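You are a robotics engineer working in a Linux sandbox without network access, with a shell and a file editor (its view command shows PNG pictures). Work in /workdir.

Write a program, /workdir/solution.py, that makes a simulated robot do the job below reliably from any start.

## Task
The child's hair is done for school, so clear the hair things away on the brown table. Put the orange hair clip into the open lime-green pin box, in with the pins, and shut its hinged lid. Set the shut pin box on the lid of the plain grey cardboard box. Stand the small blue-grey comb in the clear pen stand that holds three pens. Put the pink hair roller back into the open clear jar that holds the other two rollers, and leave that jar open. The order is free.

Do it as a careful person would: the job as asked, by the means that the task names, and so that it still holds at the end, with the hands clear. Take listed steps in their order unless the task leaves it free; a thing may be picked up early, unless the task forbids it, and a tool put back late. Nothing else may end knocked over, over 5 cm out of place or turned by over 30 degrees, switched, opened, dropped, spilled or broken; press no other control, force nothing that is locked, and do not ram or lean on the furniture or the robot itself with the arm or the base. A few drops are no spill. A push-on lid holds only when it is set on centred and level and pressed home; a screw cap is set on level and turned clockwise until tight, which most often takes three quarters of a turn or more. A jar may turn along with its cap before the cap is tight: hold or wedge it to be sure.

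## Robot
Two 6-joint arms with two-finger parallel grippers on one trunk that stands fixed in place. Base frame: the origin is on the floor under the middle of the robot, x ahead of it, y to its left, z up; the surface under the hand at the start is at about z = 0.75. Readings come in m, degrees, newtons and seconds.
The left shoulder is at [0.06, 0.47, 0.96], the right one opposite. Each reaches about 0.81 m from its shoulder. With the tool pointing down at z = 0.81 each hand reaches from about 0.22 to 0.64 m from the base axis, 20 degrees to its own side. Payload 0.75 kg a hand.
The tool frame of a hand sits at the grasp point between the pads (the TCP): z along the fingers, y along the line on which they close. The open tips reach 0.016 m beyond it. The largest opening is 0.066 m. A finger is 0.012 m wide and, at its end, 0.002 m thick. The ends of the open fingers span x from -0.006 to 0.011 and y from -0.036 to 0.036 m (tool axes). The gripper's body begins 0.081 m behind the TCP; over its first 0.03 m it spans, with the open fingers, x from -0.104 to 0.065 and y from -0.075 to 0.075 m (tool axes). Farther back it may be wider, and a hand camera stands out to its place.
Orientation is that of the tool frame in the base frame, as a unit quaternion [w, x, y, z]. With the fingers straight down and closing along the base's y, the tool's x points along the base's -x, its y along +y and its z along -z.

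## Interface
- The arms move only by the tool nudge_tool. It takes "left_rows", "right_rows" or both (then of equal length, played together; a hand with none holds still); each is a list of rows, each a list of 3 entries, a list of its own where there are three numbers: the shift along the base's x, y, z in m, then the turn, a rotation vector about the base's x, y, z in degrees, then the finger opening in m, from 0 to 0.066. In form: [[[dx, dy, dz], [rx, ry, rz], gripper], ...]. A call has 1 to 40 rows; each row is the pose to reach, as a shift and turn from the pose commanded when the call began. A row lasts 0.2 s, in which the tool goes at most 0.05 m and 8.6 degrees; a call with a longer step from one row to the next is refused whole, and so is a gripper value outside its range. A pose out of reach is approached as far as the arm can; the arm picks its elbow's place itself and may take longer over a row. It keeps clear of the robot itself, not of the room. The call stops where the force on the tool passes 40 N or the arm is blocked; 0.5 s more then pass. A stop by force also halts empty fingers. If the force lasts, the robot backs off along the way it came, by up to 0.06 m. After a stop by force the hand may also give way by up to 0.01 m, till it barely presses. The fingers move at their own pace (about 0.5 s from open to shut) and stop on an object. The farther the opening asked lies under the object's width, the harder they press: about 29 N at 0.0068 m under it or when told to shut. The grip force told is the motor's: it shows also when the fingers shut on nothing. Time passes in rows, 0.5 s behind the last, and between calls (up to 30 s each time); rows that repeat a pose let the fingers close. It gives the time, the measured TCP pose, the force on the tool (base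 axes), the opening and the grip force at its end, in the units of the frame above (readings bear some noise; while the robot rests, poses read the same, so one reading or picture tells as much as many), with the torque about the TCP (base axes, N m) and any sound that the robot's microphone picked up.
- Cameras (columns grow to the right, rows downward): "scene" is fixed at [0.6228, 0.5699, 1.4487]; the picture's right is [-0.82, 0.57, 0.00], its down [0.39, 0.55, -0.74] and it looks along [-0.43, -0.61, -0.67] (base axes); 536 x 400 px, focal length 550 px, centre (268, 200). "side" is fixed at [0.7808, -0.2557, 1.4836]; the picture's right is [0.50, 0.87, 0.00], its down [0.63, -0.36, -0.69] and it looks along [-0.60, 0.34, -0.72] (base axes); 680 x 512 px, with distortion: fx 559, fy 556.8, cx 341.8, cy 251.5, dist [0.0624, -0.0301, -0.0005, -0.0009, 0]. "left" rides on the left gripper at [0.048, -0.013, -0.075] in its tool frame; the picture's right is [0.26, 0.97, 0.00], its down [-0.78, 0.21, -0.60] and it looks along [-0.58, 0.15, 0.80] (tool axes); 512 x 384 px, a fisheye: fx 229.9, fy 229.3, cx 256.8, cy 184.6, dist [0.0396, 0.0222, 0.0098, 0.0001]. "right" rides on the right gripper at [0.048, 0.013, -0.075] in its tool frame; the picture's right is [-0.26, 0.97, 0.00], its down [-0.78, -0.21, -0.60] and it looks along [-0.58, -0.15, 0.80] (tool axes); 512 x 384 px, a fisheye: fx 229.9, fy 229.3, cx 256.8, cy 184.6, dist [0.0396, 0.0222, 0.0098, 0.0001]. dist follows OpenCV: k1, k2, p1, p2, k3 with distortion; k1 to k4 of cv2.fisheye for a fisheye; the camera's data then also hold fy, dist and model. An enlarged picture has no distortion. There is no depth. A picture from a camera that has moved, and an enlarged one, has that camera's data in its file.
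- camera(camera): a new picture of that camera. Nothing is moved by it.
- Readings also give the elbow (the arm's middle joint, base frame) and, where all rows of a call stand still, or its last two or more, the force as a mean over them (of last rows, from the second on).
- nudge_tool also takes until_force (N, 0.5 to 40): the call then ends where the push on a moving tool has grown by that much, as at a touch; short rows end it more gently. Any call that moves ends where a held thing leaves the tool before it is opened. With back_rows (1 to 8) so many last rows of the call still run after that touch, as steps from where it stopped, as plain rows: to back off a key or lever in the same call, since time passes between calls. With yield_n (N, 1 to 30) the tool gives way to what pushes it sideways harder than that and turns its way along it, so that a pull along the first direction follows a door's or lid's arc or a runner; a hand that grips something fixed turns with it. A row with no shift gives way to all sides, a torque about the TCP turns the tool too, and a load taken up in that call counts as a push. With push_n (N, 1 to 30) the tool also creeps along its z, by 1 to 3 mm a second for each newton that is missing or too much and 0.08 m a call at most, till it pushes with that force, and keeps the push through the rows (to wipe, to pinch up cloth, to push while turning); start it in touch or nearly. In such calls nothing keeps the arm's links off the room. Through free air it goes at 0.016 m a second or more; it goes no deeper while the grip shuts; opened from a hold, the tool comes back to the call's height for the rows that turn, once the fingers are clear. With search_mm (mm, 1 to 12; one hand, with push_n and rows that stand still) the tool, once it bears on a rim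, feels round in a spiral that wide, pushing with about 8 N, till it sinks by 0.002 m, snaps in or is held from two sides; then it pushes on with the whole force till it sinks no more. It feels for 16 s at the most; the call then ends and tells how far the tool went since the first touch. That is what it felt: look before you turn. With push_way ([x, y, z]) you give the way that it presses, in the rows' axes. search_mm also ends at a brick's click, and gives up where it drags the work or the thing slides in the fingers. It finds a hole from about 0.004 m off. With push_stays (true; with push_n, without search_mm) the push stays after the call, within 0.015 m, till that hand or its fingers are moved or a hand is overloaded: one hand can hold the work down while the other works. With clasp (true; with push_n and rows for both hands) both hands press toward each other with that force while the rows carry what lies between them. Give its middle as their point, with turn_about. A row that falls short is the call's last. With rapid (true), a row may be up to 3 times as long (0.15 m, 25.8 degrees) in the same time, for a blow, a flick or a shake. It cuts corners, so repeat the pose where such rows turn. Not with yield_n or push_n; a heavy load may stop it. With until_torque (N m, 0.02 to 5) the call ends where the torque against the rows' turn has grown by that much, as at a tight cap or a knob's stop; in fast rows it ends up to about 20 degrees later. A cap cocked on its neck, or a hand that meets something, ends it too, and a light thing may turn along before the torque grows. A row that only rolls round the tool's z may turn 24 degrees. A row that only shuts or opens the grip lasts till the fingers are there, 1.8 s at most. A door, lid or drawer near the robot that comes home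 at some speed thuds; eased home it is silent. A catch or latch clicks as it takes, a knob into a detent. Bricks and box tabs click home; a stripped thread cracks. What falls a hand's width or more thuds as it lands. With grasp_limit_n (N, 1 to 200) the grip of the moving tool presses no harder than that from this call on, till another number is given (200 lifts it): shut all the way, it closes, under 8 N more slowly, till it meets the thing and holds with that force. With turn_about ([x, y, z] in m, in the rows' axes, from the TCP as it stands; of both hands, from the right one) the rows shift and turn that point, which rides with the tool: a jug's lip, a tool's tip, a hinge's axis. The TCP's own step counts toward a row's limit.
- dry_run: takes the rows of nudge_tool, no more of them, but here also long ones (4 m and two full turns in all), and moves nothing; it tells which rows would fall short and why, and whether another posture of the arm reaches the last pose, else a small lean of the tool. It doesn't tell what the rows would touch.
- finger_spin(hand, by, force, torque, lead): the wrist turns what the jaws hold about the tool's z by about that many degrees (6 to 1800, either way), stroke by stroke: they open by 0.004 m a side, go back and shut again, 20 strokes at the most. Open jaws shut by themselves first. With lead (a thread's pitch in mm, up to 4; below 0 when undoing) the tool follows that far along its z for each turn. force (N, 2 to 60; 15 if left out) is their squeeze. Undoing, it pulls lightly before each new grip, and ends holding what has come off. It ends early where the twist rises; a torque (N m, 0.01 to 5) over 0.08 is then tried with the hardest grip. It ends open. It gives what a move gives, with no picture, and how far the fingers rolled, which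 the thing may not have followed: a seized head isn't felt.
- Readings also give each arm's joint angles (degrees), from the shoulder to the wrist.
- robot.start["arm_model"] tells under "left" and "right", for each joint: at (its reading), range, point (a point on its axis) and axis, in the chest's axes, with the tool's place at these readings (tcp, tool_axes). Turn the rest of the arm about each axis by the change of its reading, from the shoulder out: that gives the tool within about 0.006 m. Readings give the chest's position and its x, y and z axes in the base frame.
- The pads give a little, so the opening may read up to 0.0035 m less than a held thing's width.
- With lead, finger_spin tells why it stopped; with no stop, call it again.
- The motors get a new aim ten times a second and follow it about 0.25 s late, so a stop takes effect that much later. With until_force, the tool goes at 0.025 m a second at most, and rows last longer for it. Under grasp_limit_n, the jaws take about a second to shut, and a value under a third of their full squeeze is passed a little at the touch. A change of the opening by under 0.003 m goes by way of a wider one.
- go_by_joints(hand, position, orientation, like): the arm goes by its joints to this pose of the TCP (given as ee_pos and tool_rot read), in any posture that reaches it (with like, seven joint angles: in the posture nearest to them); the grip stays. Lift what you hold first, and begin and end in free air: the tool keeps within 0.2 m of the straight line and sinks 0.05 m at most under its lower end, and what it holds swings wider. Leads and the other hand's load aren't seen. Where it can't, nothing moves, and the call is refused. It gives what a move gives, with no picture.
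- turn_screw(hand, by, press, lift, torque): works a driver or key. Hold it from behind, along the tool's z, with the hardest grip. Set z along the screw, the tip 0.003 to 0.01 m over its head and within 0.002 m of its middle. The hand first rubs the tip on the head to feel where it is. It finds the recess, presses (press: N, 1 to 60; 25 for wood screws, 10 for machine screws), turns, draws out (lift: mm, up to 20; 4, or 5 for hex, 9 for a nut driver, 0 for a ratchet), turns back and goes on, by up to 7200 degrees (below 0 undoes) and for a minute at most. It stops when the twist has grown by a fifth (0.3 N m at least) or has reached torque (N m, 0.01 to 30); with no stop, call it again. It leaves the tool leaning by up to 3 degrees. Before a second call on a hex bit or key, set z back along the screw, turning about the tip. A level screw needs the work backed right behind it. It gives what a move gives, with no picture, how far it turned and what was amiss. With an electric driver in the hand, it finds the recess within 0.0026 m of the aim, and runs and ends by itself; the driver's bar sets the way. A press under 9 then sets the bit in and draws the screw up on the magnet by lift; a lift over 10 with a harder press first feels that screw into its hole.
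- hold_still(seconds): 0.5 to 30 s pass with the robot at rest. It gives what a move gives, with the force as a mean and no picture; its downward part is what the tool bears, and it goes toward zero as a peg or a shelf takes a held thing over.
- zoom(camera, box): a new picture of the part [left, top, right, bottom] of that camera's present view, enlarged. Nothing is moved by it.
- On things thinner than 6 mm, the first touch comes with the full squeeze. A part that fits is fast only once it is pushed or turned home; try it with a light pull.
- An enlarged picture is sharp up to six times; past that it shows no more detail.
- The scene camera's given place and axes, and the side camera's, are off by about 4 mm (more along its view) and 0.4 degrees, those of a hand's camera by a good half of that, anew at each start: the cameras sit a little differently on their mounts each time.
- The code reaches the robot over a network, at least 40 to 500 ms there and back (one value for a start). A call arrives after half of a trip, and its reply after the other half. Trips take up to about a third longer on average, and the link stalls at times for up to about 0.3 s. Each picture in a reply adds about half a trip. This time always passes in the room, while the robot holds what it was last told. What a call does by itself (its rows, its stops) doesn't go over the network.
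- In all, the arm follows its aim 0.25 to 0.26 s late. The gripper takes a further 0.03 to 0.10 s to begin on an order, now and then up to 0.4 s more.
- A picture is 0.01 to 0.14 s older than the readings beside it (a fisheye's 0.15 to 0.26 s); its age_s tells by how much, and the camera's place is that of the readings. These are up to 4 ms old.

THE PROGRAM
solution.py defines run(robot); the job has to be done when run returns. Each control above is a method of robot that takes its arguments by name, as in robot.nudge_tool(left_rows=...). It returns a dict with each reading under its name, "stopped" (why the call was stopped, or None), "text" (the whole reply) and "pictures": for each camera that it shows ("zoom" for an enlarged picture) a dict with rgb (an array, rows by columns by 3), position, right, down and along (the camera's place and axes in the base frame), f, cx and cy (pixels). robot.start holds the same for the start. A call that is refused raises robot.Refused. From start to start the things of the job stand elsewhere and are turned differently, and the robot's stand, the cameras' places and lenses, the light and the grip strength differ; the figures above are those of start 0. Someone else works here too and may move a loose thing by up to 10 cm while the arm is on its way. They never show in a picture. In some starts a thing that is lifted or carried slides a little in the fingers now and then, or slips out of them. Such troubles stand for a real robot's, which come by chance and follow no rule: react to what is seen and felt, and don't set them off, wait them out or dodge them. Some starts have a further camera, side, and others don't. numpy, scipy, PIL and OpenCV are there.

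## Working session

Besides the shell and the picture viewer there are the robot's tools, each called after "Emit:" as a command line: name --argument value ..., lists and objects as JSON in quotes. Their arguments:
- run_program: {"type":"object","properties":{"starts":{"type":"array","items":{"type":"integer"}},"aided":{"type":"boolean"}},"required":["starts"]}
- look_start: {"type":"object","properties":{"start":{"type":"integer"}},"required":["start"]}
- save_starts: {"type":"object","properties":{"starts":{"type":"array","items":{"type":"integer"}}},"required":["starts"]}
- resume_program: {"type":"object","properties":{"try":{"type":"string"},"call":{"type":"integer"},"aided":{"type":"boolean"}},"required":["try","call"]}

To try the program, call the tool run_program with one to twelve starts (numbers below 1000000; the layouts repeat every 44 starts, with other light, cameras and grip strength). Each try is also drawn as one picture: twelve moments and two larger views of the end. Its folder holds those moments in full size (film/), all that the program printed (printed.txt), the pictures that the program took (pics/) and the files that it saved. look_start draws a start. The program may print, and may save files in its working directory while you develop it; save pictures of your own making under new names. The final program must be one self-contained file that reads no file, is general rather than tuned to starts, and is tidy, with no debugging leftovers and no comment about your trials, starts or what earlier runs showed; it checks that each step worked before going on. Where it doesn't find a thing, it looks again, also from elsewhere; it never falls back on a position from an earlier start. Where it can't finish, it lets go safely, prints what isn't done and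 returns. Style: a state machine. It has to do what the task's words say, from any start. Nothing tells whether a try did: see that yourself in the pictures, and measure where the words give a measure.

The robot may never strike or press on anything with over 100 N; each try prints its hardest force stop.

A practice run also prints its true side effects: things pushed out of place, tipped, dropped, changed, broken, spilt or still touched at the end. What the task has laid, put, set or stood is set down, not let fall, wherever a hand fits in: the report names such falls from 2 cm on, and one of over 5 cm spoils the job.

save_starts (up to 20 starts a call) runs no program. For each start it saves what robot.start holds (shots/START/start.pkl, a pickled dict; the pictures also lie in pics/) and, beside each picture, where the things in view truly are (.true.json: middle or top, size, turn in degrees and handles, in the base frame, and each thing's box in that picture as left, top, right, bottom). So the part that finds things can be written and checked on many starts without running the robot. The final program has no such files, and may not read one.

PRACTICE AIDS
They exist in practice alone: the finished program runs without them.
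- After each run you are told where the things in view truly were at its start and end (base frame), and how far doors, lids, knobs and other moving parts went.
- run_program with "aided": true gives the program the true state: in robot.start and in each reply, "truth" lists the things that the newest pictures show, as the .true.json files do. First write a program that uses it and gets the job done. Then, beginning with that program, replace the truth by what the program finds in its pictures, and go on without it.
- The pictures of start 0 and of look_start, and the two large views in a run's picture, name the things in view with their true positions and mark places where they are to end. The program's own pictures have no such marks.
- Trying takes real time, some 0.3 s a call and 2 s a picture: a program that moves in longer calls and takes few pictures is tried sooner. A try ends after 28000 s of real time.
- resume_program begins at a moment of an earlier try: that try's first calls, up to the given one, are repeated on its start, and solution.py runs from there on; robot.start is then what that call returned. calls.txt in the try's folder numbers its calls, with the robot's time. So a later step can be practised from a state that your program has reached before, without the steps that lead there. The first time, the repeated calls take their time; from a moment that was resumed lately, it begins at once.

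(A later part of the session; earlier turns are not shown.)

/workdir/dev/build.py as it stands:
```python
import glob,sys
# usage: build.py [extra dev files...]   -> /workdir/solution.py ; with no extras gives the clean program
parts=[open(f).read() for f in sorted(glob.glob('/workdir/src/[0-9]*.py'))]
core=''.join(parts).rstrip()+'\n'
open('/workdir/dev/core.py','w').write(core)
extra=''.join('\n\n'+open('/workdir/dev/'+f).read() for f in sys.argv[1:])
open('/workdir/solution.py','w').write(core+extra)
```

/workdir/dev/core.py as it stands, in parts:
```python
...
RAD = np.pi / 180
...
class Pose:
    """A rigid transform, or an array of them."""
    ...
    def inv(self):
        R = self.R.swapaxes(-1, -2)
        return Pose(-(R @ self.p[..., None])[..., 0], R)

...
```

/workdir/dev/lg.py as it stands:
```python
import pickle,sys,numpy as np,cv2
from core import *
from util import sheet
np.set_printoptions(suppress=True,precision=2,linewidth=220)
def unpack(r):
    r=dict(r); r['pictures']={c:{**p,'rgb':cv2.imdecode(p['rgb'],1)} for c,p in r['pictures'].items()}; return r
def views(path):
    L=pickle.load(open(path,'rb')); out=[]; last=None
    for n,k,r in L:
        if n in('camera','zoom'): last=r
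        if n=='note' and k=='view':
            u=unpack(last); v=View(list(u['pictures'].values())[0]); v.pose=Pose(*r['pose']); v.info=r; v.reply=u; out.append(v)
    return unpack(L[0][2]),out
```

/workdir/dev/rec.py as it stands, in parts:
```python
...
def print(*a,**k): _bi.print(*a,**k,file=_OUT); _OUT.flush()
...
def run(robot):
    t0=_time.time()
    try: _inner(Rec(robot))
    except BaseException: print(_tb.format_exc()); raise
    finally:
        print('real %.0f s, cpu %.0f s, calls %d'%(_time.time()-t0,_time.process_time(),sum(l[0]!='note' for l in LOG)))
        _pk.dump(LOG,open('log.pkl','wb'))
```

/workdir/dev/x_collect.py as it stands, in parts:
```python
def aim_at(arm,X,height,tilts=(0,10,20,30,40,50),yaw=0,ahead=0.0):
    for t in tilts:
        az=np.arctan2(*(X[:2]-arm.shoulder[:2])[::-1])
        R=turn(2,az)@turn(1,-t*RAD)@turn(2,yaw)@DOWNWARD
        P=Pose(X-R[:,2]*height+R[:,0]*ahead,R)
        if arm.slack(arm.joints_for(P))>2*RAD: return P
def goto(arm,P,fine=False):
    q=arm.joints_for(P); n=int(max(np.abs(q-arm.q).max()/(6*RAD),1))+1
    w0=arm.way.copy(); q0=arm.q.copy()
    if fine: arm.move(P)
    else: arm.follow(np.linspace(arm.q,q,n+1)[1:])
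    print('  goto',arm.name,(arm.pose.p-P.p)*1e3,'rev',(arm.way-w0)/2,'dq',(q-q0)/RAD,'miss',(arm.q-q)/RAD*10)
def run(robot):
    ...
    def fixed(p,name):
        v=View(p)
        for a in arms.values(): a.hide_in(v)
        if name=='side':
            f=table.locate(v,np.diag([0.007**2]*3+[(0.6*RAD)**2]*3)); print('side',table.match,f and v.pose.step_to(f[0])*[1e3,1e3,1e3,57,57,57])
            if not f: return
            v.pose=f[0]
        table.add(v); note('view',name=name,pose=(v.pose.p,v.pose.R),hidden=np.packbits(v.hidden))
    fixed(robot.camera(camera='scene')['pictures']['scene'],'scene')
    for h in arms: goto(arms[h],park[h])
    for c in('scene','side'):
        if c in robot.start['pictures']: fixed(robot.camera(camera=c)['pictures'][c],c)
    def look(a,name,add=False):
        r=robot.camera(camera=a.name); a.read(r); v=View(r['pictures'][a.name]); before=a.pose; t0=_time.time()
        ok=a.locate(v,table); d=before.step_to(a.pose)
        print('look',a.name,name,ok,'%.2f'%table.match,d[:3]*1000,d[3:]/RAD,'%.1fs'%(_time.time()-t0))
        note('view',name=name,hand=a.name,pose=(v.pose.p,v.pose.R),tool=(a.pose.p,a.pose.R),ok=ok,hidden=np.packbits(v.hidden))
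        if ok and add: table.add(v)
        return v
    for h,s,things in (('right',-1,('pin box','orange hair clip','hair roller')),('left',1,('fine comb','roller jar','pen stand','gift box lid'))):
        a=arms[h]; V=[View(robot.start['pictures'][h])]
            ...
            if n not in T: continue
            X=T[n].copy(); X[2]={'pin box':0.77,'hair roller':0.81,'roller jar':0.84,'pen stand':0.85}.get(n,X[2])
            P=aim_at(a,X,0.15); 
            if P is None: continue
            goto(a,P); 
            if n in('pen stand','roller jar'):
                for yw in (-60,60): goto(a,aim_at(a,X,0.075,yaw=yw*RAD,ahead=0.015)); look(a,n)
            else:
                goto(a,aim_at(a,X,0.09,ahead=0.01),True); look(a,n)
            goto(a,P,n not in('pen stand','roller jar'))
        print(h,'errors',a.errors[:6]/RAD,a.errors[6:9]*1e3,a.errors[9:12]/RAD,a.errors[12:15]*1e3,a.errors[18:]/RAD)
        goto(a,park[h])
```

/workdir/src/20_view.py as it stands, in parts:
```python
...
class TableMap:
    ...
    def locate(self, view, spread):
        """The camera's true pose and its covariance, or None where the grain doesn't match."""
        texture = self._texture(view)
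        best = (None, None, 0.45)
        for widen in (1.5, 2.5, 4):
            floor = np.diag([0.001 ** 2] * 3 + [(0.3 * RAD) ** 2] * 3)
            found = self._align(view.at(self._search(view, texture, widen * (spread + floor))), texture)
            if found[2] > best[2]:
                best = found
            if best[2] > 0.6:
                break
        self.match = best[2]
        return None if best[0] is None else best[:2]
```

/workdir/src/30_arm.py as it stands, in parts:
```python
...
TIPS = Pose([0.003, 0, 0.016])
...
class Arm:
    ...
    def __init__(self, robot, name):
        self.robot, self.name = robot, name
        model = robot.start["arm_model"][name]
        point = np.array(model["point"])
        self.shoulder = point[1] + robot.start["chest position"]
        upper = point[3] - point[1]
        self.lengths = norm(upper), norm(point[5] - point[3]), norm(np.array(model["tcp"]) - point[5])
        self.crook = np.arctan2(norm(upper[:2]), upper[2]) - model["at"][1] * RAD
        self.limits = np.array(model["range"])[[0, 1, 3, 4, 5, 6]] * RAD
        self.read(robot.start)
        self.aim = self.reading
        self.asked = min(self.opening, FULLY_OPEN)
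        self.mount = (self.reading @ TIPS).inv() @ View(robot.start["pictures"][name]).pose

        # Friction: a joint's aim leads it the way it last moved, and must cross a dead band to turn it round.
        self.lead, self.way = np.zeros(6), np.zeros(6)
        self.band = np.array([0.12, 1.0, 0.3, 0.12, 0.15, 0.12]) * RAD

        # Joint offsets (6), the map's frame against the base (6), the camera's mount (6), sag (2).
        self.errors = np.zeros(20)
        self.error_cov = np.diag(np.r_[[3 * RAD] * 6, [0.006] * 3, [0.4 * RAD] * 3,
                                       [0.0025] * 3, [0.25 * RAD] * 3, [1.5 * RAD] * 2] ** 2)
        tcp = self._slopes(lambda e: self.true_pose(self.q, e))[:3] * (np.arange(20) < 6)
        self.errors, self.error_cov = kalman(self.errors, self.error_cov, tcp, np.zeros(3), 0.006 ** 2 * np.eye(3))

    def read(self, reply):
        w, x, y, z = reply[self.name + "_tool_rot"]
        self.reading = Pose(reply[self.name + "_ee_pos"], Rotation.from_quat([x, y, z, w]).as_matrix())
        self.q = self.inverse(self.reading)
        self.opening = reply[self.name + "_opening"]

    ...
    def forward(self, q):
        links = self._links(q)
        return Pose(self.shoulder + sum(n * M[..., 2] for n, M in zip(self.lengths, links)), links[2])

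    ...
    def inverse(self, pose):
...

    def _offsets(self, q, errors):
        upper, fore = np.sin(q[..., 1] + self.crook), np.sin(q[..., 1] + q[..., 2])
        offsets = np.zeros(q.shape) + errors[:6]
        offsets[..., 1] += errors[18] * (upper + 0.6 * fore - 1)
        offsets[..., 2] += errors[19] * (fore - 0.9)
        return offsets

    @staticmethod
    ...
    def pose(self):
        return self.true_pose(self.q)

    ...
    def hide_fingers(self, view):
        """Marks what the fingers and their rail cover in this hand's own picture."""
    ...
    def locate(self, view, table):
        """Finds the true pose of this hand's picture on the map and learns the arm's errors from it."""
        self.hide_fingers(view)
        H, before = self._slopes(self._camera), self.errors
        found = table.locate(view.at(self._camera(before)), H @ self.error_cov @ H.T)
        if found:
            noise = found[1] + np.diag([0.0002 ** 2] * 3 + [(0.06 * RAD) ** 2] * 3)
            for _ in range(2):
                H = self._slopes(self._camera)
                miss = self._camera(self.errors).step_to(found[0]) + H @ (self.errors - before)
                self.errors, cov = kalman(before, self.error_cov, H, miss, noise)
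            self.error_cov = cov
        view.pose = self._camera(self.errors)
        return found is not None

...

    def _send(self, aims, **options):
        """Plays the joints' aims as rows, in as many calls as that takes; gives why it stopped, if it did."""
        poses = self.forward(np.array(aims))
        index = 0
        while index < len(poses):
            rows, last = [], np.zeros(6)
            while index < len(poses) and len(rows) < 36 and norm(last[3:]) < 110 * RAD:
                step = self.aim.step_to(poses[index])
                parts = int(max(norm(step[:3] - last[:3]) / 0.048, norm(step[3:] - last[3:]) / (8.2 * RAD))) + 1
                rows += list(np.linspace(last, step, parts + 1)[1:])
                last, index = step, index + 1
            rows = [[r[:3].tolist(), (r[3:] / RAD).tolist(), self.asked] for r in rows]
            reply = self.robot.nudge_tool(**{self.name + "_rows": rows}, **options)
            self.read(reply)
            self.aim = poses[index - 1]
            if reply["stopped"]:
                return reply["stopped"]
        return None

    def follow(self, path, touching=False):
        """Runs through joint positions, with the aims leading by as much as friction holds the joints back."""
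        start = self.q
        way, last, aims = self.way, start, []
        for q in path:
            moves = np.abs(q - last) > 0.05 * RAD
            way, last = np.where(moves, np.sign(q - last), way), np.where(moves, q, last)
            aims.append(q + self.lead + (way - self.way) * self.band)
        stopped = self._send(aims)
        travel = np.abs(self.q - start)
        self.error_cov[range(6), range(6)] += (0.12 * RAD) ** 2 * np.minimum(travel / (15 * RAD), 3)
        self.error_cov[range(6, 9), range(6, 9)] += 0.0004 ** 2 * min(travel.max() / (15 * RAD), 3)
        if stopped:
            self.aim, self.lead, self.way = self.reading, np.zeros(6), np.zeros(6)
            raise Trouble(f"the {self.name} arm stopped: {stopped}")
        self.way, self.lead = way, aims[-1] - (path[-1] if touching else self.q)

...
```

```bash
cd /workdir; python3 - <<'EOF'
s=open('src/30_arm.py').read()
s=s.replace('''        self.aim = self.reading
        self.asked''','''        self.asked''')
s=s.replace('''        self.lead, self.way = np.zeros(6), np.zeros(6)
        self.band = np.array([0.12, 1.0, 0.3, 0.12, 0.15, 0.12]) * RAD
''','''        self.band = np.array([0.12, 1.0, 0.3, 0.12, 0.15, 0.12]) * RAD
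        self._assume_rest(np.array([0, 0.6, 0, 0, 0, 0]))
''')
s=s.replace('''    def _offsets(self, q, errors):
        upper, fore = np.sin(q[..., 1] + self.crook), np.sin(q[..., 1] + q[..., 2])
        offsets = np.zeros(q.shape) + errors[:6]
        offsets[..., 1] += errors[18] * (upper + 0.6 * fore - 1)
        offsets[..., 2] += errors[19] * (fore - 0.9)
        return offsets
''','''    def _load(self, q):
        """Gravity's pull on each joint, about 1 in a middling posture."""
        upper, fore = np.sin(q[..., 1] + self.crook), np.sin(q[..., 1] + q[..., 2])
        return np.stack(np.broadcast_arrays(0, upper + 0.6 * fore, fore, 0, 0, 0), -1)

    def _offsets(self, q, errors):
        return errors[:6] + (self._load(q) - 1) * np.r_[0, errors[18:], 0, 0, 0]
''')
s=s.replace('''    def _send(self, aims, **options):''','''    def _without_droop(self, q):
        return q - self._load(q) * np.array([0, 1.2, 0.4, 0, 0, 0]) * RAD

    def _assume_rest(self, way):
        self.way, self.lead = way, way * self.band
        self.aim = self.forward(self._without_droop(self.q) + self.lead)

    def _send(self, aims, **options):''')
s=s.replace("aims.append(q + self.lead + (way - self.way) * self.band)","aims.append(self._without_droop(q) + self.lead + (way - self.way) * self.band)")
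s=s.replace("            self.aim, self.lead, self.way = self.reading, np.zeros(6), np.zeros(6)\n","            self._assume_rest(np.zeros(6))\n")
s=s.replace("aims[-1] - (path[-1] if touching else self.q)","aims[-1] - self._without_droop(path[-1] if touching else self.q)")
s=s.replace('''        self.hide_fingers(view)
        H, before''','''        self.reading = view.pose @ (TIPS @ self.mount).inv()
        self.q = self.inverse(self.reading)
        self.hide_fingers(view)
        H, before''')
open('src/30_arm.py','w').write(s)
s=open('dev/rec.py').read()
s=s.replace("print(_tb.format_exc()); raise","print(_tb.format_exc()); _bi.print('CRASH',_tb.format_exc().splitlines()[-1])")
open('dev/rec.py','w').write(s)
s=open('dev/x_collect.py').read()
s=s.replace("a.read(r); ","")
s=s.replace('''    for c in('scene','side'):
        if c in robot.start['pictures']: fixed(robot.camera(camera=c)['pictures'][c],c)
''','''    fixed(robot.camera(camera='scene')['pictures']['scene'],'scene')
''')
s=s.replace('''        goto(a,park[h])
''','''        goto(a,park[h])
    if 'side' in robot.start['pictures']: fixed(robot.camera(camera='side')['pictures']['side'],'side')
''')
open('dev/x_collect.py','w').write(s)
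EOF
python3 dev/build.py x_collect.py rec.py; cd dev; python3 -c "
from lg import *
s,V=views('/workdir/runs/010_start1/log.pkl')
print({k:v for k,v in V[3].reply['pictures']['right'].items() if k!='rgb'}); print(V[3].reply.keys())"
```

```text
{'position': array([ 0.38, -0.21,  1.07]), 'right': array([0.27, 0.96, 0.06]), 'down': array([ 0.79, -0.25,  0.55]), 'along': array([ 0.55, -0.1 , -0.83]), 'f': 229.9, 'cx': 256.8, 'cy': 184.6, 'fy': 229.3, 'dist': array([0.04, 0.02, 0.01, 0.  ]), 'model': 'fisheye', 'age_s': 0.207}
dict_keys(['stopped', 'text', 'taken', 'truth', 'pictures'])
```

Emit:
run_program --starts '[0]' --aided true

```text
start 0: the program ran to its end; ended at 84 s after 49 calls; force stops 0; side effects: none; picture: runs/014_start0/film.png
truly, at the start (base frame, m): orange hair clip middle [0.334, -0.096, 0.751], turned -64.0 degrees; pin box middle [0.397, -0.107, 0.76], turned 137.0 degrees; pin box lid middle [0.37, -0.136, 0.799], turned to 101.1 degrees (shut 0.0, open 115.0); gift box lid middle [0.54, 0.04, 0.811], turned -90.0 degrees; fine comb middle [0.251, 0.2, 0.751], turned -90.0 degrees; pen stand middle [0.42, 0.23, 0.788], turned -90.0 degrees; hair roller middle [0.213, -0.072, 0.78], turned 87.0 degrees; roller jar middle [0.4, 0.1, 0.794], turned -90.0 degrees; pen middle [0.413, 0.203, 0.811], turned -91.0 degrees; pen middle [0.413, 0.236, 0.812], turned -87.0 degrees; hair roller middle [0.392, 0.114, 0.784], turned -145.0 degrees; hair roller middle [0.415, 0.1, 0.784], turned -145.0 degrees; pen middle [0.43, 0.242, 0.808], turned -89.0 degrees; orange hair clip jaw middle [0.335, -0.098, 0.758], turned to -0.0 degrees (shut 0.0, open 26.0); hair pin middle [0.388, -0.117, 0.755], turned 142.0 degrees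; hair pin middle [0.397, -0.107, 0.755], turned 137.0 degrees
truly, at the end (base frame, m): orange hair clip middle [0.334, -0.096, 0.751], turned -64.0 degrees; pin box middle [0.397, -0.107, 0.76], turned 137.0 degrees; pin box lid middle [0.37, -0.136, 0.799], turned to 101.1 degrees (shut 0.0, open 115.0); gift box lid middle [0.54, 0.04, 0.811], turned -90.0 degrees; fine comb middle [0.251, 0.2, 0.751], turned -90.0 degrees; pen stand middle [0.42, 0.23, 0.788], turned -90.0 degrees; hair roller middle [0.213, -0.072, 0.78], turned 87.0 degrees; roller jar middle [0.4, 0.1, 0.794], turned -90.0 degrees; pen middle [0.413, 0.236, 0.812], turned -87.0 degrees; pen middle [0.43, 0.242, 0.808], turned -89.0 degrees; folded notice middle [0.523, 0.444, 0.765], its own corners [[0.44, 0.408, 0.75], [0.46, 0.392, 0.807], [0.561, 0.516, 0.807], [0.541, 0.533, 0.75]], 53% lying open; pen middle [0.413, 0.203, 0.811], turned -91.0 degrees; hair piece middle [0.51, -0.325, 0.753], its own corners [[0.491, -0.185, 0.753], [0.471, -0.425, 0.753], [0.543, -0.465, 0.753], [0.529, -0.185, 0.753]], 100% lying open; hairbrush middle [0.598, -0.358, 0.77], turned -90.0 degrees; charging plug middle [0.524, 0.245, 0.753], turned 141.0 degrees; phone middle [0.596, 0.353, 0.754], turned 141.0 degrees
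truly, parts that move: pin box lid turns from 0 (shut) to 115 (open) degrees: 101.1 at the start, 101.1 to 101.1 on the way, 101.1 at the end; orange hair clip jaw turns from 0 (shut) to 26 (open) degrees: -0 at the start, -0 to -0 on the way, -0 at the end
```

```bash
cd /workdir; cat runs/014*/out.txt | cut -c1-200 | sed -E 's/ +/ /g'
```

```text
 goto left [ 0. -0.6 3.9] rev [ 0.5 -0.8 0.5 0. -0.5 0.5] dq [ 51.4 -39.8 39.5 -0. -0.4 51.3] miss [ 1.8 -3.5 -4.8 -3.5 3.8 1.9]
 goto right [2.7 1.8 4.4] rev [-0.5 -0.8 0.5 0. -0.5 -0.5] dq [-51.3 -39.5 39. 0. -0.3 -51.2] miss [ 1.3 -1.8 -7. 3.4 -0.4 -1.1]
 goto right [ 0.2 -7. -5.5] rev [ 1. 1. -1. -0.5 0. 1. ] dq [ 61. 34.4 -27.3 -0.3 -6.1 61.2] miss [-3.2 -3.6 15.6 -3.5 -3.4 -2.7]
look right survey True 0.77 [7.2 3.5 0.2] [-0.1 -2.9 3. ] 0.5s
 goto right [-0.1 2. 1.8] rev [-1. 0. 0. 1. 1. -1.] dq [ -34.4 7.8 -11.9 3. 4.7 -106.9] miss [ 1. 3.7 -8.9 2.8 8.3 5.5]
look right survey True 0.82 [-6.9 2.5 -3.1] [ 0. 0.2 -0.1] 0.2s
mount [ 1. -0.3 1.1]
 goto right [ 0.9 -1.4 0.6] rev [ 1. 0. 0. -1. -1. 1.] dq [19. 12.9 -6.5 -0.5 -7.1 46.5] miss [-0.5 -3.7 3.9 -3.2 -3.5 -3.8]
 goto right [0.1 2.3 1.6] rev [0. 0. 1. 1. 0. 0.] dq [ -0. 2.2 8.6 0.3 -10.5 0.4] miss [ 1.3 -2.4 -0.4 1.1 -3.2 1.7]
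look right pin box True 0.79 [ 0.8 0.8 -1.9] [0.2 0. 0.4] 0.3s
 goto right [-2.2 0.2 -5.3] rev [ 0. -1. -1. -1. 1. 0.] dq [ 0. -1.8 -9.1 -0.2 11.5 0.3] miss [ 1.7 3.2 4.3 0.7 -2.5 0.2]
 goto right [ 3.6 -0.5 2. ] rev [ 0. 0. 1. 0. -1. 0.] dq [ 6.7 -5.3 11.7 -0.1 -6.7 0.3] miss [ -3.4 3. -10.2 -1.3 9.2 -1. ]
 goto right [-1.1 0.6 1.3] rev [0. 1. 0. 1. 0. 0.] dq [ 0.3 2.7 8.8 0.1 -11.6 0.1] miss [-0.3 -4.8 4.2 4.6 -4.4 -2.1]
look right orange hair clip True 0.80 [0.6 1.5 0.4] [-0.1 0.1 0.1] 0.2s
 goto right [-1. -0.9 -4.8] rev [ 0. -1. -1. -1. 1. 0.] dq [ 0.1 -2.8 -7.7 -0.4 10.8 0.2] miss [ 1.3 4. 2.5 -2.3 -1.4 3.1]
 goto right [1.3 2.5 1.1] rev [0. 0. 1. 1. 0. 0.] dq [ 15.8 -10.1 3. 0.2 6.9 0.4] miss [ 0.2 2.2 -6.2 -1.2 0.5 0.8]
 goto right [-1. -1. 1.7] rev [-1. 1. 0. 0. -1. 0.] dq [ -0.1 1.5 10.3 0.1 -11.4 -0. ] miss [ 0.6 -3.6 0.9 0.6 2.8 2.1]
look right hair roller True 0.86 [-2.2 2.8 0.3] [-0. 0.1 0.3] 0.2s
 goto right [-0. -1.3 -3.7] rev [ 0. -1. -1. -1. 1. -1.] dq [-0.4 -1.7 -9.2 -0.1 10.7 -0.3] miss [ 0.1 2.1 3.7 -1.5 -1.5 -1.5]
right errors [ 1.4 -2.3 2.5 -2.6 -1.8 -1.9] [ 2.1 15.8 -4.4] [-0. 0.5 -0.4] [ 0.9 -0.7 1.2] [1.2 0.7]
 goto right [ 1.6 -1. 3.4] rev [0. 0. 1. 1. 0. 0.] dq [-73.3 -37.3 26.4 0.7 10.9 -4.2] miss [-3.7 -0.8 -6.5 1.7 2.1 -5.9]
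 goto left [-0.8 3.1 -3.6] rev [-1. 1. -1. 0.5 0. -1. ] dq [-61.3 34.5 -27.5 0.3 -6.5 -61.3] miss [-1.8 -1.4 8.8 5.4 -2.5 -0.3]
look left survey True 0.81 [ 8.2 14.4 -1.5] [-0.1 1.4 1.4] 0.4s
 goto left [ 0.4 -0.3 -0.2] rev [1. 0. 0. 0. 1. 1.] dq [ 31.2 8. -12.3 0.7 3.2 107.2] miss [ 1. 0.9 -1. -2.3 -0.2 -3.3]
look left survey True 0.70 [-7. -8.2 0.2] [ 0.5 0.4 -0.1] 0.3s
mount [-4. 1.5 1.3]
 goto left [ 2.1 -2.3 2.1] rev [-1. -1. 1. 0. -1. -1.] dq [-26.6 -13.5 36.8 0.1 -23.5 -46.8] miss [ 0.7 2.2 -7.7 0.1 3.9 5.7]
 goto left [-1.6 0.2 0.2] rev [0. 1. 0. 0. 0. 0.] dq [ -0.1 5. 8. 0.1 -12.8 -0.7] miss [-2. -4. 4.8 -0.4 -4.3 -0.8]
look left fine comb True 0.85 [ 1.1 -6.7 -1. ] [ 0.2 0. -0.1] 0.2s
 goto left [-0.5 2. -2.5] rev [ 1. -1. -1. -1. 1. 1.] dq [ 0.7 -5.7 -6.6 -0.1 12.4 0.6] miss [ 0. 1.6 3.5 2.1 -1.1 -4.8]
 goto left [-1.6 -0.6 0.8] rev [0. 1. 0. 0. 0. 0.] dq [ 7.8 28.8 -60.3 -0.2 31. 1.3] miss [-0.3 -5.3 7.3 -3.5 -5.9 2.6]
 goto left [ 2.6 -1. 0.9] rev [ 0. -1. 1. 1. -1. 0.] dq [ 1.3 -0.4 15.2 0.4 -14.4 60.9] miss [ 1.1 7.5 -14.4 0.7 10.1 -0.5]
look left roller jar True 0.81 [ 0.3 1.9 -2.2] [0.1 0.2 0.2] 0.2s
 goto left [-0.1 0.2 -2.6] rev [-1. 0. 0. -1. 0. -1.] dq [ -2.7 -0.7 0.9 -0.1 -0.8 -122.4] miss [-0.5 -0.3 5.5 1.3 -6.2 2. ]
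look left roller jar True 0.83 [-0.9 -1. -0.6] [-0.1 -0.2 -0.8] 0.3s
 goto left [-0.7 0.6 -0. ] rev [ 1. 1. -1. 0. 1. 1.] dq [ 1.4 1.2 -17. -0.2 16.1 60.5] miss [ 0.8 -3. 5.1 -2.1 -2.4 -3.7]
 goto left [ 2.3 -1.4 4.1] rev [ 0. -1. 1. 1. -1. 0.] dq [ 13.6 -16.1 23. 0.3 -7. 0.2] miss [ -0.2 7. -17.9 0.8 13.3 2.3]
 goto left [-1.3 1.4 -0.4] rev [0. 1. 0. 0. 0. 0.] dq [ 1.5 0.1 15.3 -0. -15.6 61.1] miss [ 0.5 -2.6 4.7 0.4 -1.3 -0.8]
look left pen stand True 0.79 [ 1.3 -0.2 2.3] [ 0.1 -0.1 0.6] 0.3s
 goto left [-1.5 -0.5 -3.1] rev [-1. 0. 0. -1. 0. -1.] dq [ -2.9 0.3 -0. -0.2 -0.2 -122.1] miss [ -2.5 -2. 9.2 1.5 -10.2 -0.6]
look left pen stand True 0.80 [-0.9 -0.5 -0.7] [-0. 0.2 -0.7] 0.3s
 goto left [ 0.4 0.8 -0.8] rev [ 1. -1. -1. 0. 1. 1.] dq [ 1.7 -0.7 -14.4 -0. 15.2 60.9] miss [ 3.1 0.6 0.6 -3.6 -0.2 -1.8]
 goto left [-4.2 2.2 2.4] rev [-1. 1. 0. 1. -1. 0.] dq [ -8.3 20.1 -20.8 0.7 -19.5 0.3] miss [-1.8 -7.3 6.7 1.5 5.9 1.3]
 goto left [ 3.5 -2.2 3.3] rev [ 1. 0. 1. -1. 0. -1.] dq [ 0.2 5.1 3. -0.1 -8.7 -0.2] miss [ 1.1 4.7 -13.9 -1.2 4.6 1.2]
look left gift box lid True 0.82 [-0.7 1.8 0.5] [0. 0. 0.3] 0.2s
 goto left [ 0.3 0.4 -8.8] rev [-1. -1. -1. 0. 1. 1.] dq [-0.2 -4.5 -3. 0. 7.8 0.2] miss [ 1.2 2.8 11.6 -1.9 -12.5 2.9]
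left errors [ 0.4 -0.7 0.3 -0.7 1.8 -0.9] [ 4.6 1.8 -2.4] [-0.4 0. -0.2] [-3.9 1.4 1.3] [0.1 0.8]
 goto left [ 3. -0.7 6.9] rev [ 1. 0. 1. 0. 0. -1.] dq [ 40.9 -62.5 59.4 -0.1 22.7 -1. ] miss [ -2.6 -1.6 -12.1 0.9 3.5 -2.1]
side 0.6692091 [-5.6 6.4 -3.8 0.2 0.1 0.1]
real 103 s, cpu 6 s, calls 50
```

```bash
cd /workdir; python3 - <<'EOF'
s=open('src/30_arm.py').read()
s=s.replace("[0.12, 1.0, 0.3, 0.12, 0.15, 0.12]","[0.14, 1.05, 0.5, 0.15, 0.25, 0.15]")
open('src/30_arm.py','w').write(s)
s=open('dev/x_collect.py').read()
s=s.replace("""goto(a,aim_at(a,X,0.09,ahead=0.01),True); look(a,n)
""","""goto(a,aim_at(a,X,0.09,ahead=0.01),True); look(a,n)
                if n in('fine comb','hair roller'): goto(a,Pose(X+a.pose.R@[0.004,0,-0.03],a.pose.R),True); look(a,n+' low')
""")
s=s.replace("ok=ok,hidden","ok=ok,way=a.way,q=a.q,found=table.found,hidden")
open('dev/x_collect.py','w').write(s)
s=open('src/20_view.py').read()
s=s.replace("        self.match = best[2]\n","        self.match = best[2]\n        self.found = best[0] and (best[0].p, best[0].R, best[1])\n".replace("best[0] and","best[0] is not None and"))
open('src/20_view.py','w').write(s)
EOF
python3 dev/build.py x_collect.py rec.py; rm -rf runs/013* runs/004* runs/005* runs/008* runs/009* dev/loc006.pkl
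```

```text
(no output)
```

Emit:
run_program --starts '[3,4,5,9,14,20,27]' --aided true

```text
start 3: the program ran to its end; ended at 106 s after 53 calls; force stops 0; side effects: none; picture: runs/015_start3/film.png
truly, at the start (base frame, m): orange hair clip middle [0.509, -0.167, 0.751], turned 116.0 degrees; pin box middle [0.627, -0.067, 0.76], turned -125.0 degrees; pin box lid middle [0.659, -0.09, 0.799], turned to 101.1 degrees (shut 0.0, open 115.0); gift box lid middle [0.601, 0.163, 0.811], turned -45.0 degrees; fine comb middle [0.284, 0.071, 0.751], turned -45.0 degrees; pen stand middle [0.382, 0.212, 0.788], turned -45.0 degrees; hair roller middle [0.423, -0.096, 0.78], turned 45.0 degrees; roller jar middle [0.46, 0.106, 0.794], turned -45.0 degrees; pen middle [0.373, 0.211, 0.812], turned -42.0 degrees; pen middle [0.396, 0.188, 0.811], turned -46.0 degrees; pen middle [0.381, 0.228, 0.808], turned -44.0 degrees; hair roller middle [0.445, 0.11, 0.784], turned -100.0 degrees; hair roller middle [0.471, 0.117, 0.784], turned -100.0 degrees; charging plug middle [0.445, 0.296, 0.753], turned -174.0 degrees; orange hair clip jaw middle [0.508, -0.164, 0.758], turned to -0.0 degrees (shut 0.0, open 26.0); folded notice middle [0.304, 0.436, 0.765], its own corners [[0.27, 0.352, 0.75], [0.295, 0.355, 0.807], [0.279, 0.514, 0.807], [0.253, 0.511, 0.75]], 53% lying open
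truly, at the end (base frame, m): orange hair clip middle [0.509, -0.167, 0.751], turned 116.0 degrees; pin box middle [0.627, -0.067, 0.76], turned -125.0 degrees; pin box lid middle [0.659, -0.09, 0.799], turned to 101.1 degrees (shut 0.0, open 115.0); gift box lid middle [0.601, 0.163, 0.811], turned -45.0 degrees; fine comb middle [0.284, 0.071, 0.751], turned -45.0 degrees; pen stand middle [0.382, 0.212, 0.788], turned -45.0 degrees; hair roller middle [0.423, -0.096, 0.78], turned 45.0 degrees; roller jar middle [0.46, 0.106, 0.794], turned -45.0 degrees; folded notice middle [0.304, 0.436, 0.765], its own corners [[0.27, 0.352, 0.75], [0.295, 0.355, 0.807], [0.279, 0.514, 0.807], [0.253, 0.511, 0.75]], 53% lying open; phone middle [0.419, 0.423, 0.754], turned -174.0 degrees; pen middle [0.381, 0.228, 0.808], turned -44.0 degrees; pen middle [0.373, 0.211, 0.812], turned -42.0 degrees; charging plug middle [0.445, 0.296, 0.753], turned -174.0 degrees; pen middle [0.396, 0.188, 0.811], turned -46.0 degrees
truly, parts that move: pin box lid turns from 0 (shut) to 115 (open) degrees: 101.1 at the start, 101.1 to 101.1 on the way, 101.1 at the end; orange hair clip jaw turns from 0 (shut) to 26 (open) degrees: -0 at the start, -0 to -0 on the way, -0 at the end

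start 4: the program ran to its end; ended at 93 s after 53 calls; force stops 0; side effects: none; picture: runs/015_start4/film.png
truly, at the start (base frame, m): orange hair clip middle [0.491, -0.158, 0.751], turned 41.0 degrees; pin box middle [0.582, -0.148, 0.76], turned -153.0 degrees; pin box lid middle [0.6, -0.184, 0.799], turned to 101.1 degrees (shut 0.0, open 115.0); gift box lid middle [0.601, 0.092, 0.811], turned -45.0 degrees; fine comb middle [0.284, 0.001, 0.751], turned -45.0 degrees; pen stand middle [0.382, 0.141, 0.788], turned -45.0 degrees; hair roller middle [0.486, -0.116, 0.78], turned 12.0 degrees; roller jar middle [0.46, 0.035, 0.794], turned -45.0 degrees; pen middle [0.396, 0.118, 0.811], turned -46.0 degrees; pen middle [0.373, 0.141, 0.812], turned -42.0 degrees; pen middle [0.381, 0.157, 0.808], turned -44.0 degrees; hair roller middle [0.445, 0.04, 0.784], turned -100.0 degrees; hair roller middle [0.471, 0.046, 0.784], turned -100.0 degrees; orange hair clip jaw middle [0.493, -0.157, 0.758], turned to -0.0 degrees (shut 0.0, open 26.0); charging plug middle [0.445, 0.225, 0.753], turned -174.0 degrees; gift box middle [0.601, 0.092, 0.779], turned -45.0 degrees
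truly, at the end (base frame, m): orange hair clip middle [0.491, -0.158, 0.751], turned 41.0 degrees; pin box middle [0.582, -0.148, 0.76], turned -153.0 degrees; pin box lid middle [0.6, -0.184, 0.799], turned to 101.1 degrees (shut 0.0, open 115.0); gift box lid middle [0.601, 0.092, 0.811], turned -45.0 degrees; fine comb middle [0.284, 0.001, 0.751], turned -45.0 degrees; pen stand middle [0.382, 0.141, 0.788], turned -45.0 degrees; hair roller middle [0.486, -0.116, 0.78], turned 12.0 degrees; roller jar middle [0.46, 0.035, 0.794], turned -45.0 degrees; folded notice middle [0.304, 0.366, 0.765], its own corners [[0.27, 0.282, 0.75], [0.295, 0.284, 0.807], [0.279, 0.443, 0.807], [0.253, 0.441, 0.75]], 53% lying open; phone middle [0.419, 0.352, 0.754], turned -174.0 degrees; pen middle [0.381, 0.157, 0.808], turned -44.0 degrees; pen middle [0.373, 0.141, 0.812], turned -42.0 degrees; charging plug middle [0.445, 0.225, 0.753], turned -174.0 degrees; right wardrobe door middle [-0.001, 0.811, 1.019], turned to 0.0 degrees (shut 0.0, open 88.0); pen middle [0.396, 0.118, 0.811], turned -46.0 degrees
truly, parts that move: pin box lid turns from 0 (shut) to 115 (open) degrees: 101.1 at the start, 101.1 to 101.1 on the way, 101.1 at the end; orange hair clip jaw turns from 0 (shut) to 26 (open) degrees: -0 at the start, -0 to -0 on the way, -0 at the end; right wardrobe door turns from 0 (shut) to 88 (open) degrees: 0 at the start, 0 to 0 on the way, 0 at the end

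start 5: the program ran to its end; ended at 92 s after 53 calls; force stops 0; side effects: none; picture: runs/015_start5/film.png
truly, at the start (base frame, m): orange hair clip middle [0.265, -0.233, 0.751], turned -91.0 degrees; pin box middle [0.396, -0.111, 0.76], turned 78.0 degrees; pin box lid middle [0.358, -0.102, 0.799], turned to 101.1 degrees (shut 0.0, open 115.0); gift box lid middle [0.59, -0.01, 0.811], turned -90.0 degrees; fine comb middle [0.301, 0.15, 0.751], turned -90.0 degrees; pen stand middle [0.47, 0.18, 0.788], turned -90.0 degrees; hair roller middle [0.319, -0.142, 0.78], turned 129.0 degrees; roller jar middle [0.45, 0.05, 0.794], turned -90.0 degrees; pen middle [0.463, 0.153, 0.811], turned -91.0 degrees; pen middle [0.463, 0.186, 0.812], turned -87.0 degrees; hair roller middle [0.442, 0.063, 0.784], turned -145.0 degrees; pen middle [0.48, 0.192, 0.808], turned -89.0 degrees; hair roller middle [0.466, 0.05, 0.784], turned -145.0 degrees; orange hair clip jaw middle [0.265, -0.236, 0.758], turned to -0.0 degrees (shut 0.0, open 26.0); hair pin middle [0.383, -0.108, 0.755], turned 83.0 degrees; hair pin middle [0.397, -0.111, 0.755], turned 78.0 degrees
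truly, at the end (base frame, m): orange hair clip middle [0.265, -0.233, 0.751], turned -91.0 degrees; pin box middle [0.396, -0.111, 0.76], turned 78.0 degrees; pin box lid middle [0.358, -0.102, 0.799], turned to 101.1 degrees (shut 0.0, open 115.0); gift box lid middle [0.59, -0.01, 0.811], turned -90.0 degrees; fine comb middle [0.301, 0.15, 0.751], turned -90.0 degrees; pen stand middle [0.47, 0.18, 0.788], turned -90.0 degrees; hair roller middle [0.319, -0.142, 0.78], turned 129.0 degrees; roller jar middle [0.45, 0.05, 0.794], turned -90.0 degrees; orange hair clip jaw middle [0.265, -0.236, 0.758], turned to -0.0 degrees (shut 0.0, open 26.0); pen middle [0.463, 0.186, 0.812], turned -87.0 degrees; pen middle [0.48, 0.192, 0.808], turned -89.0 degrees; folded notice middle [0.574, 0.393, 0.765], its own corners [[0.49, 0.358, 0.75], [0.51, 0.342, 0.807], [0.611, 0.466, 0.807], [0.591, 0.483, 0.75]], 53% lying open; hair piece middle [0.56, -0.375, 0.753], its own corners [[0.541, -0.235, 0.753], [0.521, -0.475, 0.753], [0.593, -0.515, 0.753], [0.579, -0.235, 0.753]], 100% lying open; pen middle [0.463, 0.153, 0.811], turned -91.0 degrees
truly, parts that move: pin box lid turns from 0 (shut) to 115 (open) degrees: 101.1 at the start, 101.1 to 101.1 on the way, 101.1 at the end; orange hair clip jaw turns from 0 (shut) to 26 (open) degrees: -0 at the start, -0 to -0 on the way, -0 at the end

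start 9: the program ran to its end; ended at 103 s after 53 calls; force stops 0; side effects: none; picture: runs/015_start9/film.png
truly, at the start (base frame, m): orange hair clip middle [0.273, -0.139, 0.751], turned -35.0 degrees; pin box middle [0.436, 0.007, 0.76], turned 51.0 degrees; pin box lid middle [0.405, 0.032, 0.799], turned to 101.1 degrees (shut 0.0, open 115.0); gift box lid middle [0.59, 0.09, 0.811], turned -90.0 degrees; fine comb middle [0.301, 0.25, 0.751], turned -90.0 degrees; pen stand middle [0.47, 0.28, 0.788], turned -90.0 degrees; hair roller middle [0.35, -0.018, 0.78], turned -166.0 degrees; roller jar middle [0.45, 0.15, 0.794], turned -90.0 degrees; orange hair clip jaw middle [0.275, -0.141, 0.758], turned to -0.0 degrees (shut 0.0, open 26.0); hair roller middle [0.443, 0.163, 0.784], turned -145.0 degrees; pen middle [0.463, 0.253, 0.811], turned -91.0 degrees; hair roller middle [0.466, 0.15, 0.784], turned -145.0 degrees; hair pin middle [0.437, 0.007, 0.755], turned 51.0 degrees; hair pin middle [0.426, 0.016, 0.755], turned 56.0 degrees; hair pin middle [0.447, -0.002, 0.755], turned 46.0 degrees; pen middle [0.463, 0.286, 0.812], turned -87.0 degrees
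truly, at the end (base frame, m): orange hair clip middle [0.273, -0.139, 0.751], turned -35.0 degrees; pin box middle [0.436, 0.007, 0.76], turned 51.0 degrees; pin box lid middle [0.405, 0.032, 0.799], turned to 101.1 degrees (shut 0.0, open 115.0); gift box lid middle [0.59, 0.09, 0.811], turned -90.0 degrees; fine comb middle [0.301, 0.25, 0.751], turned -90.0 degrees; pen stand middle [0.47, 0.28, 0.788], turned -90.0 degrees; hair roller middle [0.35, -0.018, 0.78], turned -166.0 degrees; roller jar middle [0.45, 0.15, 0.794], turned -90.0 degrees; pen middle [0.463, 0.286, 0.812], turned -87.0 degrees; pen middle [0.48, 0.292, 0.808], turned -89.0 degrees; pen middle [0.463, 0.253, 0.811], turned -91.0 degrees; folded notice middle [0.574, 0.493, 0.765], its own corners [[0.49, 0.458, 0.75], [0.51, 0.442, 0.807], [0.611, 0.566, 0.807], [0.591, 0.583, 0.75]], 53% lying open; hair piece middle [0.56, -0.275, 0.753], its own corners [[0.541, -0.135, 0.753], [0.521, -0.375, 0.753], [0.593, -0.415, 0.753], [0.579, -0.135, 0.753]], 100% lying open; orange hair clip jaw middle [0.275, -0.141, 0.758], turned to -0.0 degrees (shut 0.0, open 26.0); hair roller middle [0.443, 0.163, 0.784], turned -145.0 degrees
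truly, parts that move: pin box lid turns from 0 (shut) to 115 (open) degrees: 101.1 at the start, 101.1 to 101.1 on the way, 101.1 at the end; orange hair clip jaw turns from 0 (shut) to 26 (open) degrees: -0 at the start, -0 to -0 on the way, -0 at the end; section clip jaw turns from 0 (shut) to 26 (open) degrees: -0 at the start, -0 to -0 on the way, -0 at the end

start 14: the program ran to its end; ended at 101 s after 53 calls; force stops 0; side effects: none; picture: runs/015_start14/film.png
truly, at the start (base frame, m): orange hair clip middle [0.377, -0.177, 0.751], turned -176.0 degrees; pin box middle [0.378, -0.046, 0.76], turned 43.0 degrees; pin box lid middle [0.351, -0.017, 0.799], turned to 101.1 degrees (shut 0.0, open 115.0); gift box lid middle [0.54, 0.04, 0.811], turned -90.0 degrees; fine comb middle [0.251, 0.2, 0.751], turned -90.0 degrees; pen stand middle [0.42, 0.23, 0.788], turned -90.0 degrees; hair roller middle [0.249, 0.016, 0.78], turned -180.0 degrees; roller jar middle [0.4, 0.1, 0.794], turned -90.0 degrees; pen middle [0.413, 0.203, 0.811], turned -91.0 degrees; pen middle [0.413, 0.236, 0.812], turned -87.0 degrees; pen middle [0.43, 0.242, 0.808], turned -89.0 degrees; hair roller middle [0.392, 0.114, 0.784], turned -145.0 degrees; orange hair clip jaw middle [0.374, -0.177, 0.758], turned to -0.0 degrees (shut 0.0, open 26.0); hair roller middle [0.415, 0.1, 0.784], turned -145.0 degrees; hair pin middle [0.369, -0.036, 0.755], turned 48.0 degrees; hair pin middle [0.378, -0.046, 0.755], turned 43.0 degrees
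truly, at the end (base frame, m): orange hair clip middle [0.377, -0.177, 0.751], turned -176.0 degrees; pin box middle [0.378, -0.046, 0.76], turned 43.0 degrees; pin box lid middle [0.351, -0.017, 0.799], turned to 101.1 degrees (shut 0.0, open 115.0); gift box lid middle [0.54, 0.04, 0.811], turned -90.0 degrees; fine comb middle [0.251, 0.2, 0.751], turned -90.0 degrees; pen stand middle [0.42, 0.23, 0.788], turned -90.0 degrees; hair roller middle [0.249, 0.016, 0.78], turned -180.0 degrees; roller jar middle [0.4, 0.1, 0.794], turned -90.0 degrees; pen middle [0.413, 0.236, 0.812], turned -87.0 degrees; pen middle [0.43, 0.242, 0.808], turned -89.0 degrees; folded notice middle [0.523, 0.444, 0.765], its own corners [[0.44, 0.408, 0.75], [0.46, 0.392, 0.807], [0.561, 0.516, 0.807], [0.541, 0.533, 0.75]], 53% lying open; pen middle [0.413, 0.203, 0.811], turned -91.0 degrees; hair piece middle [0.51, -0.325, 0.753], its own corners [[0.491, -0.185, 0.753], [0.471, -0.425, 0.753], [0.543, -0.465, 0.753], [0.529, -0.185, 0.753]], 100% lying open; orange hair clip jaw middle [0.374, -0.177, 0.758], turned to -0.0 degrees (shut 0.0, open 26.0); hairbrush middle [0.598, -0.358, 0.77], turned -90.0 degrees; charging plug middle [0.524, 0.245, 0.753], turned 141.0 degrees
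truly, parts that move: pin box lid turns from 0 (shut) to 115 (open) degrees: 101.1 at the start, 101.1 to 101.1 on the way, 101.1 at the end; orange hair clip jaw turns from 0 (shut) to 26 (open) degrees: -0 at the start, -0 to -0 on the way, -0 at the end

start 20: the program ran to its end; ended at 111 s after 53 calls; force stops 0; side effects: none; picture: runs/015_start20/film.png
truly, at the start (base frame, m): orange hair clip middle [0.659, -0.223, 0.751], turned -172.0 degrees; pin box middle [0.537, -0.033, 0.76], turned 121.0 degrees; pin box lid middle [0.503, -0.053, 0.799], turned to 101.1 degrees (shut 0.0, open 115.0); gift box lid middle [0.601, 0.092, 0.811], turned -45.0 degrees; fine comb middle [0.284, 0.001, 0.751], turned -45.0 degrees; pen stand middle [0.382, 0.141, 0.788], turned -45.0 degrees; hair roller middle [0.457, -0.088, 0.78], turned 52.0 degrees; roller jar middle [0.46, 0.035, 0.794], turned -45.0 degrees; pen middle [0.373, 0.141, 0.812], turned -42.0 degrees; pen middle [0.396, 0.118, 0.811], turned -46.0 degrees; pen middle [0.381, 0.157, 0.808], turned -44.0 degrees; hair roller middle [0.445, 0.04, 0.784], turned -100.0 degrees; hair roller middle [0.471, 0.046, 0.784], turned -100.0 degrees; charging plug middle [0.445, 0.225, 0.753], turned -174.0 degrees; folded notice middle [0.304, 0.366, 0.765], its own corners [[0.27, 0.282, 0.75], [0.295, 0.284, 0.807], [0.279, 0.443, 0.807], [0.253, 0.441, 0.75]], 53% lying open; phone middle [0.419, 0.352, 0.754], turned -174.0 degrees
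truly, at the end (base frame, m): orange hair clip middle [0.659, -0.223, 0.751], turned -172.0 degrees; pin box middle [0.537, -0.033, 0.76], turned 121.0 degrees; pin box lid middle [0.503, -0.053, 0.799], turned to 101.1 degrees (shut 0.0, open 115.0); gift box lid middle [0.601, 0.092, 0.811], turned -45.0 degrees; fine comb middle [0.284, 0.001, 0.751], turned -45.0 degrees; pen stand middle [0.382, 0.141, 0.788], turned -45.0 degrees; hair roller middle [0.457, -0.088, 0.78], turned 52.0 degrees; roller jar middle [0.46, 0.035, 0.794], turned -45.0 degrees; folded notice middle [0.304, 0.366, 0.765], its own corners [[0.27, 0.282, 0.75], [0.295, 0.284, 0.807], [0.279, 0.443, 0.807], [0.253, 0.441, 0.75]], 53% lying open; phone middle [0.419, 0.352, 0.754], turned -174.0 degrees; pen middle [0.381, 0.157, 0.808], turned -44.0 degrees; pen middle [0.373, 0.141, 0.812], turned -42.0 degrees; charging plug middle [0.445, 0.225, 0.753], turned -174.0 degrees; pen middle [0.396, 0.118, 0.811], turned -46.0 degrees; right wardrobe door middle [-0.001, 0.811, 1.019], turned to 0.0 degrees (shut 0.0, open 88.0)
truly, parts that move: pin box lid turns from 0 (shut) to 115 (open) degrees: 101.1 at the start, 101.1 to 101.1 on the way, 101.1 at the end; right wardrobe door turns from 0 (shut) to 88 (open) degrees: 0 at the start, 0 to 0 on the way, 0 at the end; orange hair clip jaw turns from 0 (shut) to 26 (open) degrees: -0 at the start, -0 to -0 on the way, -0 at the end

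start 27: the program ran to its end; ended at 92 s after 53 calls; force stops 0; side effects: none; picture: runs/015_start27/film.png
truly, at the start (base frame, m): orange hair clip middle [0.532, -0.163, 0.751], turned 131.0 degrees; pin box middle [0.515, -0.047, 0.76], turned 59.0 degrees; pin box lid middle [0.481, -0.027, 0.799], turned to 101.1 degrees (shut 0.0, open 115.0); gift box lid middle [0.601, 0.163, 0.811], turned -45.0 degrees; fine comb middle [0.284, 0.071, 0.751], turned -45.0 degrees; pen stand middle [0.382, 0.212, 0.788], turned -45.0 degrees; hair roller middle [0.445, 0.009, 0.78], turned 104.0 degrees; roller jar middle [0.46, 0.106, 0.794], turned -45.0 degrees; pen middle [0.373, 0.211, 0.812], turned -42.0 degrees; pen middle [0.396, 0.188, 0.811], turned -46.0 degrees; pen middle [0.381, 0.228, 0.808], turned -44.0 degrees; hair roller middle [0.445, 0.11, 0.784], turned -100.0 degrees; hair roller middle [0.471, 0.117, 0.784], turned -100.0 degrees; hair pin middle [0.503, -0.04, 0.755], turned 64.0 degrees; hair pin middle [0.515, -0.048, 0.755], turned 59.0 degrees; orange hair clip jaw middle [0.53, -0.161, 0.758], turned to -0.0 degrees (shut 0.0, open 26.0)
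truly, at the end (base frame, m): orange hair clip middle [0.532, -0.163, 0.751], turned 131.0 degrees; pin box middle [0.515, -0.047, 0.76], turned 59.0 degrees; pin box lid middle [0.481, -0.027, 0.799], turned to 101.1 degrees (shut 0.0, open 115.0); gift box lid middle [0.601, 0.163, 0.811], turned -45.0 degrees; fine comb middle [0.339, 0.068, 0.751], turned -46.0 degrees; pen stand middle [0.382, 0.212, 0.788], turned -45.0 degrees; hair roller middle [0.445, 0.009, 0.78], turned 104.0 degrees; roller jar middle [0.46, 0.106, 0.794], turned -45.0 degrees; folded notice middle [0.304, 0.436, 0.765], its own corners [[0.27, 0.352, 0.75], [0.295, 0.355, 0.807], [0.279, 0.514, 0.807], [0.253, 0.511, 0.75]], 53% lying open; phone middle [0.419, 0.423, 0.754], turned -174.0 degrees; pen middle [0.381, 0.228, 0.808], turned -44.0 degrees; pen middle [0.373, 0.211, 0.812], turned -42.0 degrees; charging plug middle [0.445, 0.296, 0.753], turned -174.0 degrees; pen middle [0.396, 0.188, 0.811], turned -46.0 degrees
truly, parts that move: pin box lid turns from 0 (shut) to 115 (open) degrees: 101.1 at the start, 101.1 to 101.1 on the way, 101.1 at the end; orange hair clip jaw turns from 0 (shut) to 26 (open) degrees: -0 at the start, -0 to -0 on the way, -0 at the end
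```

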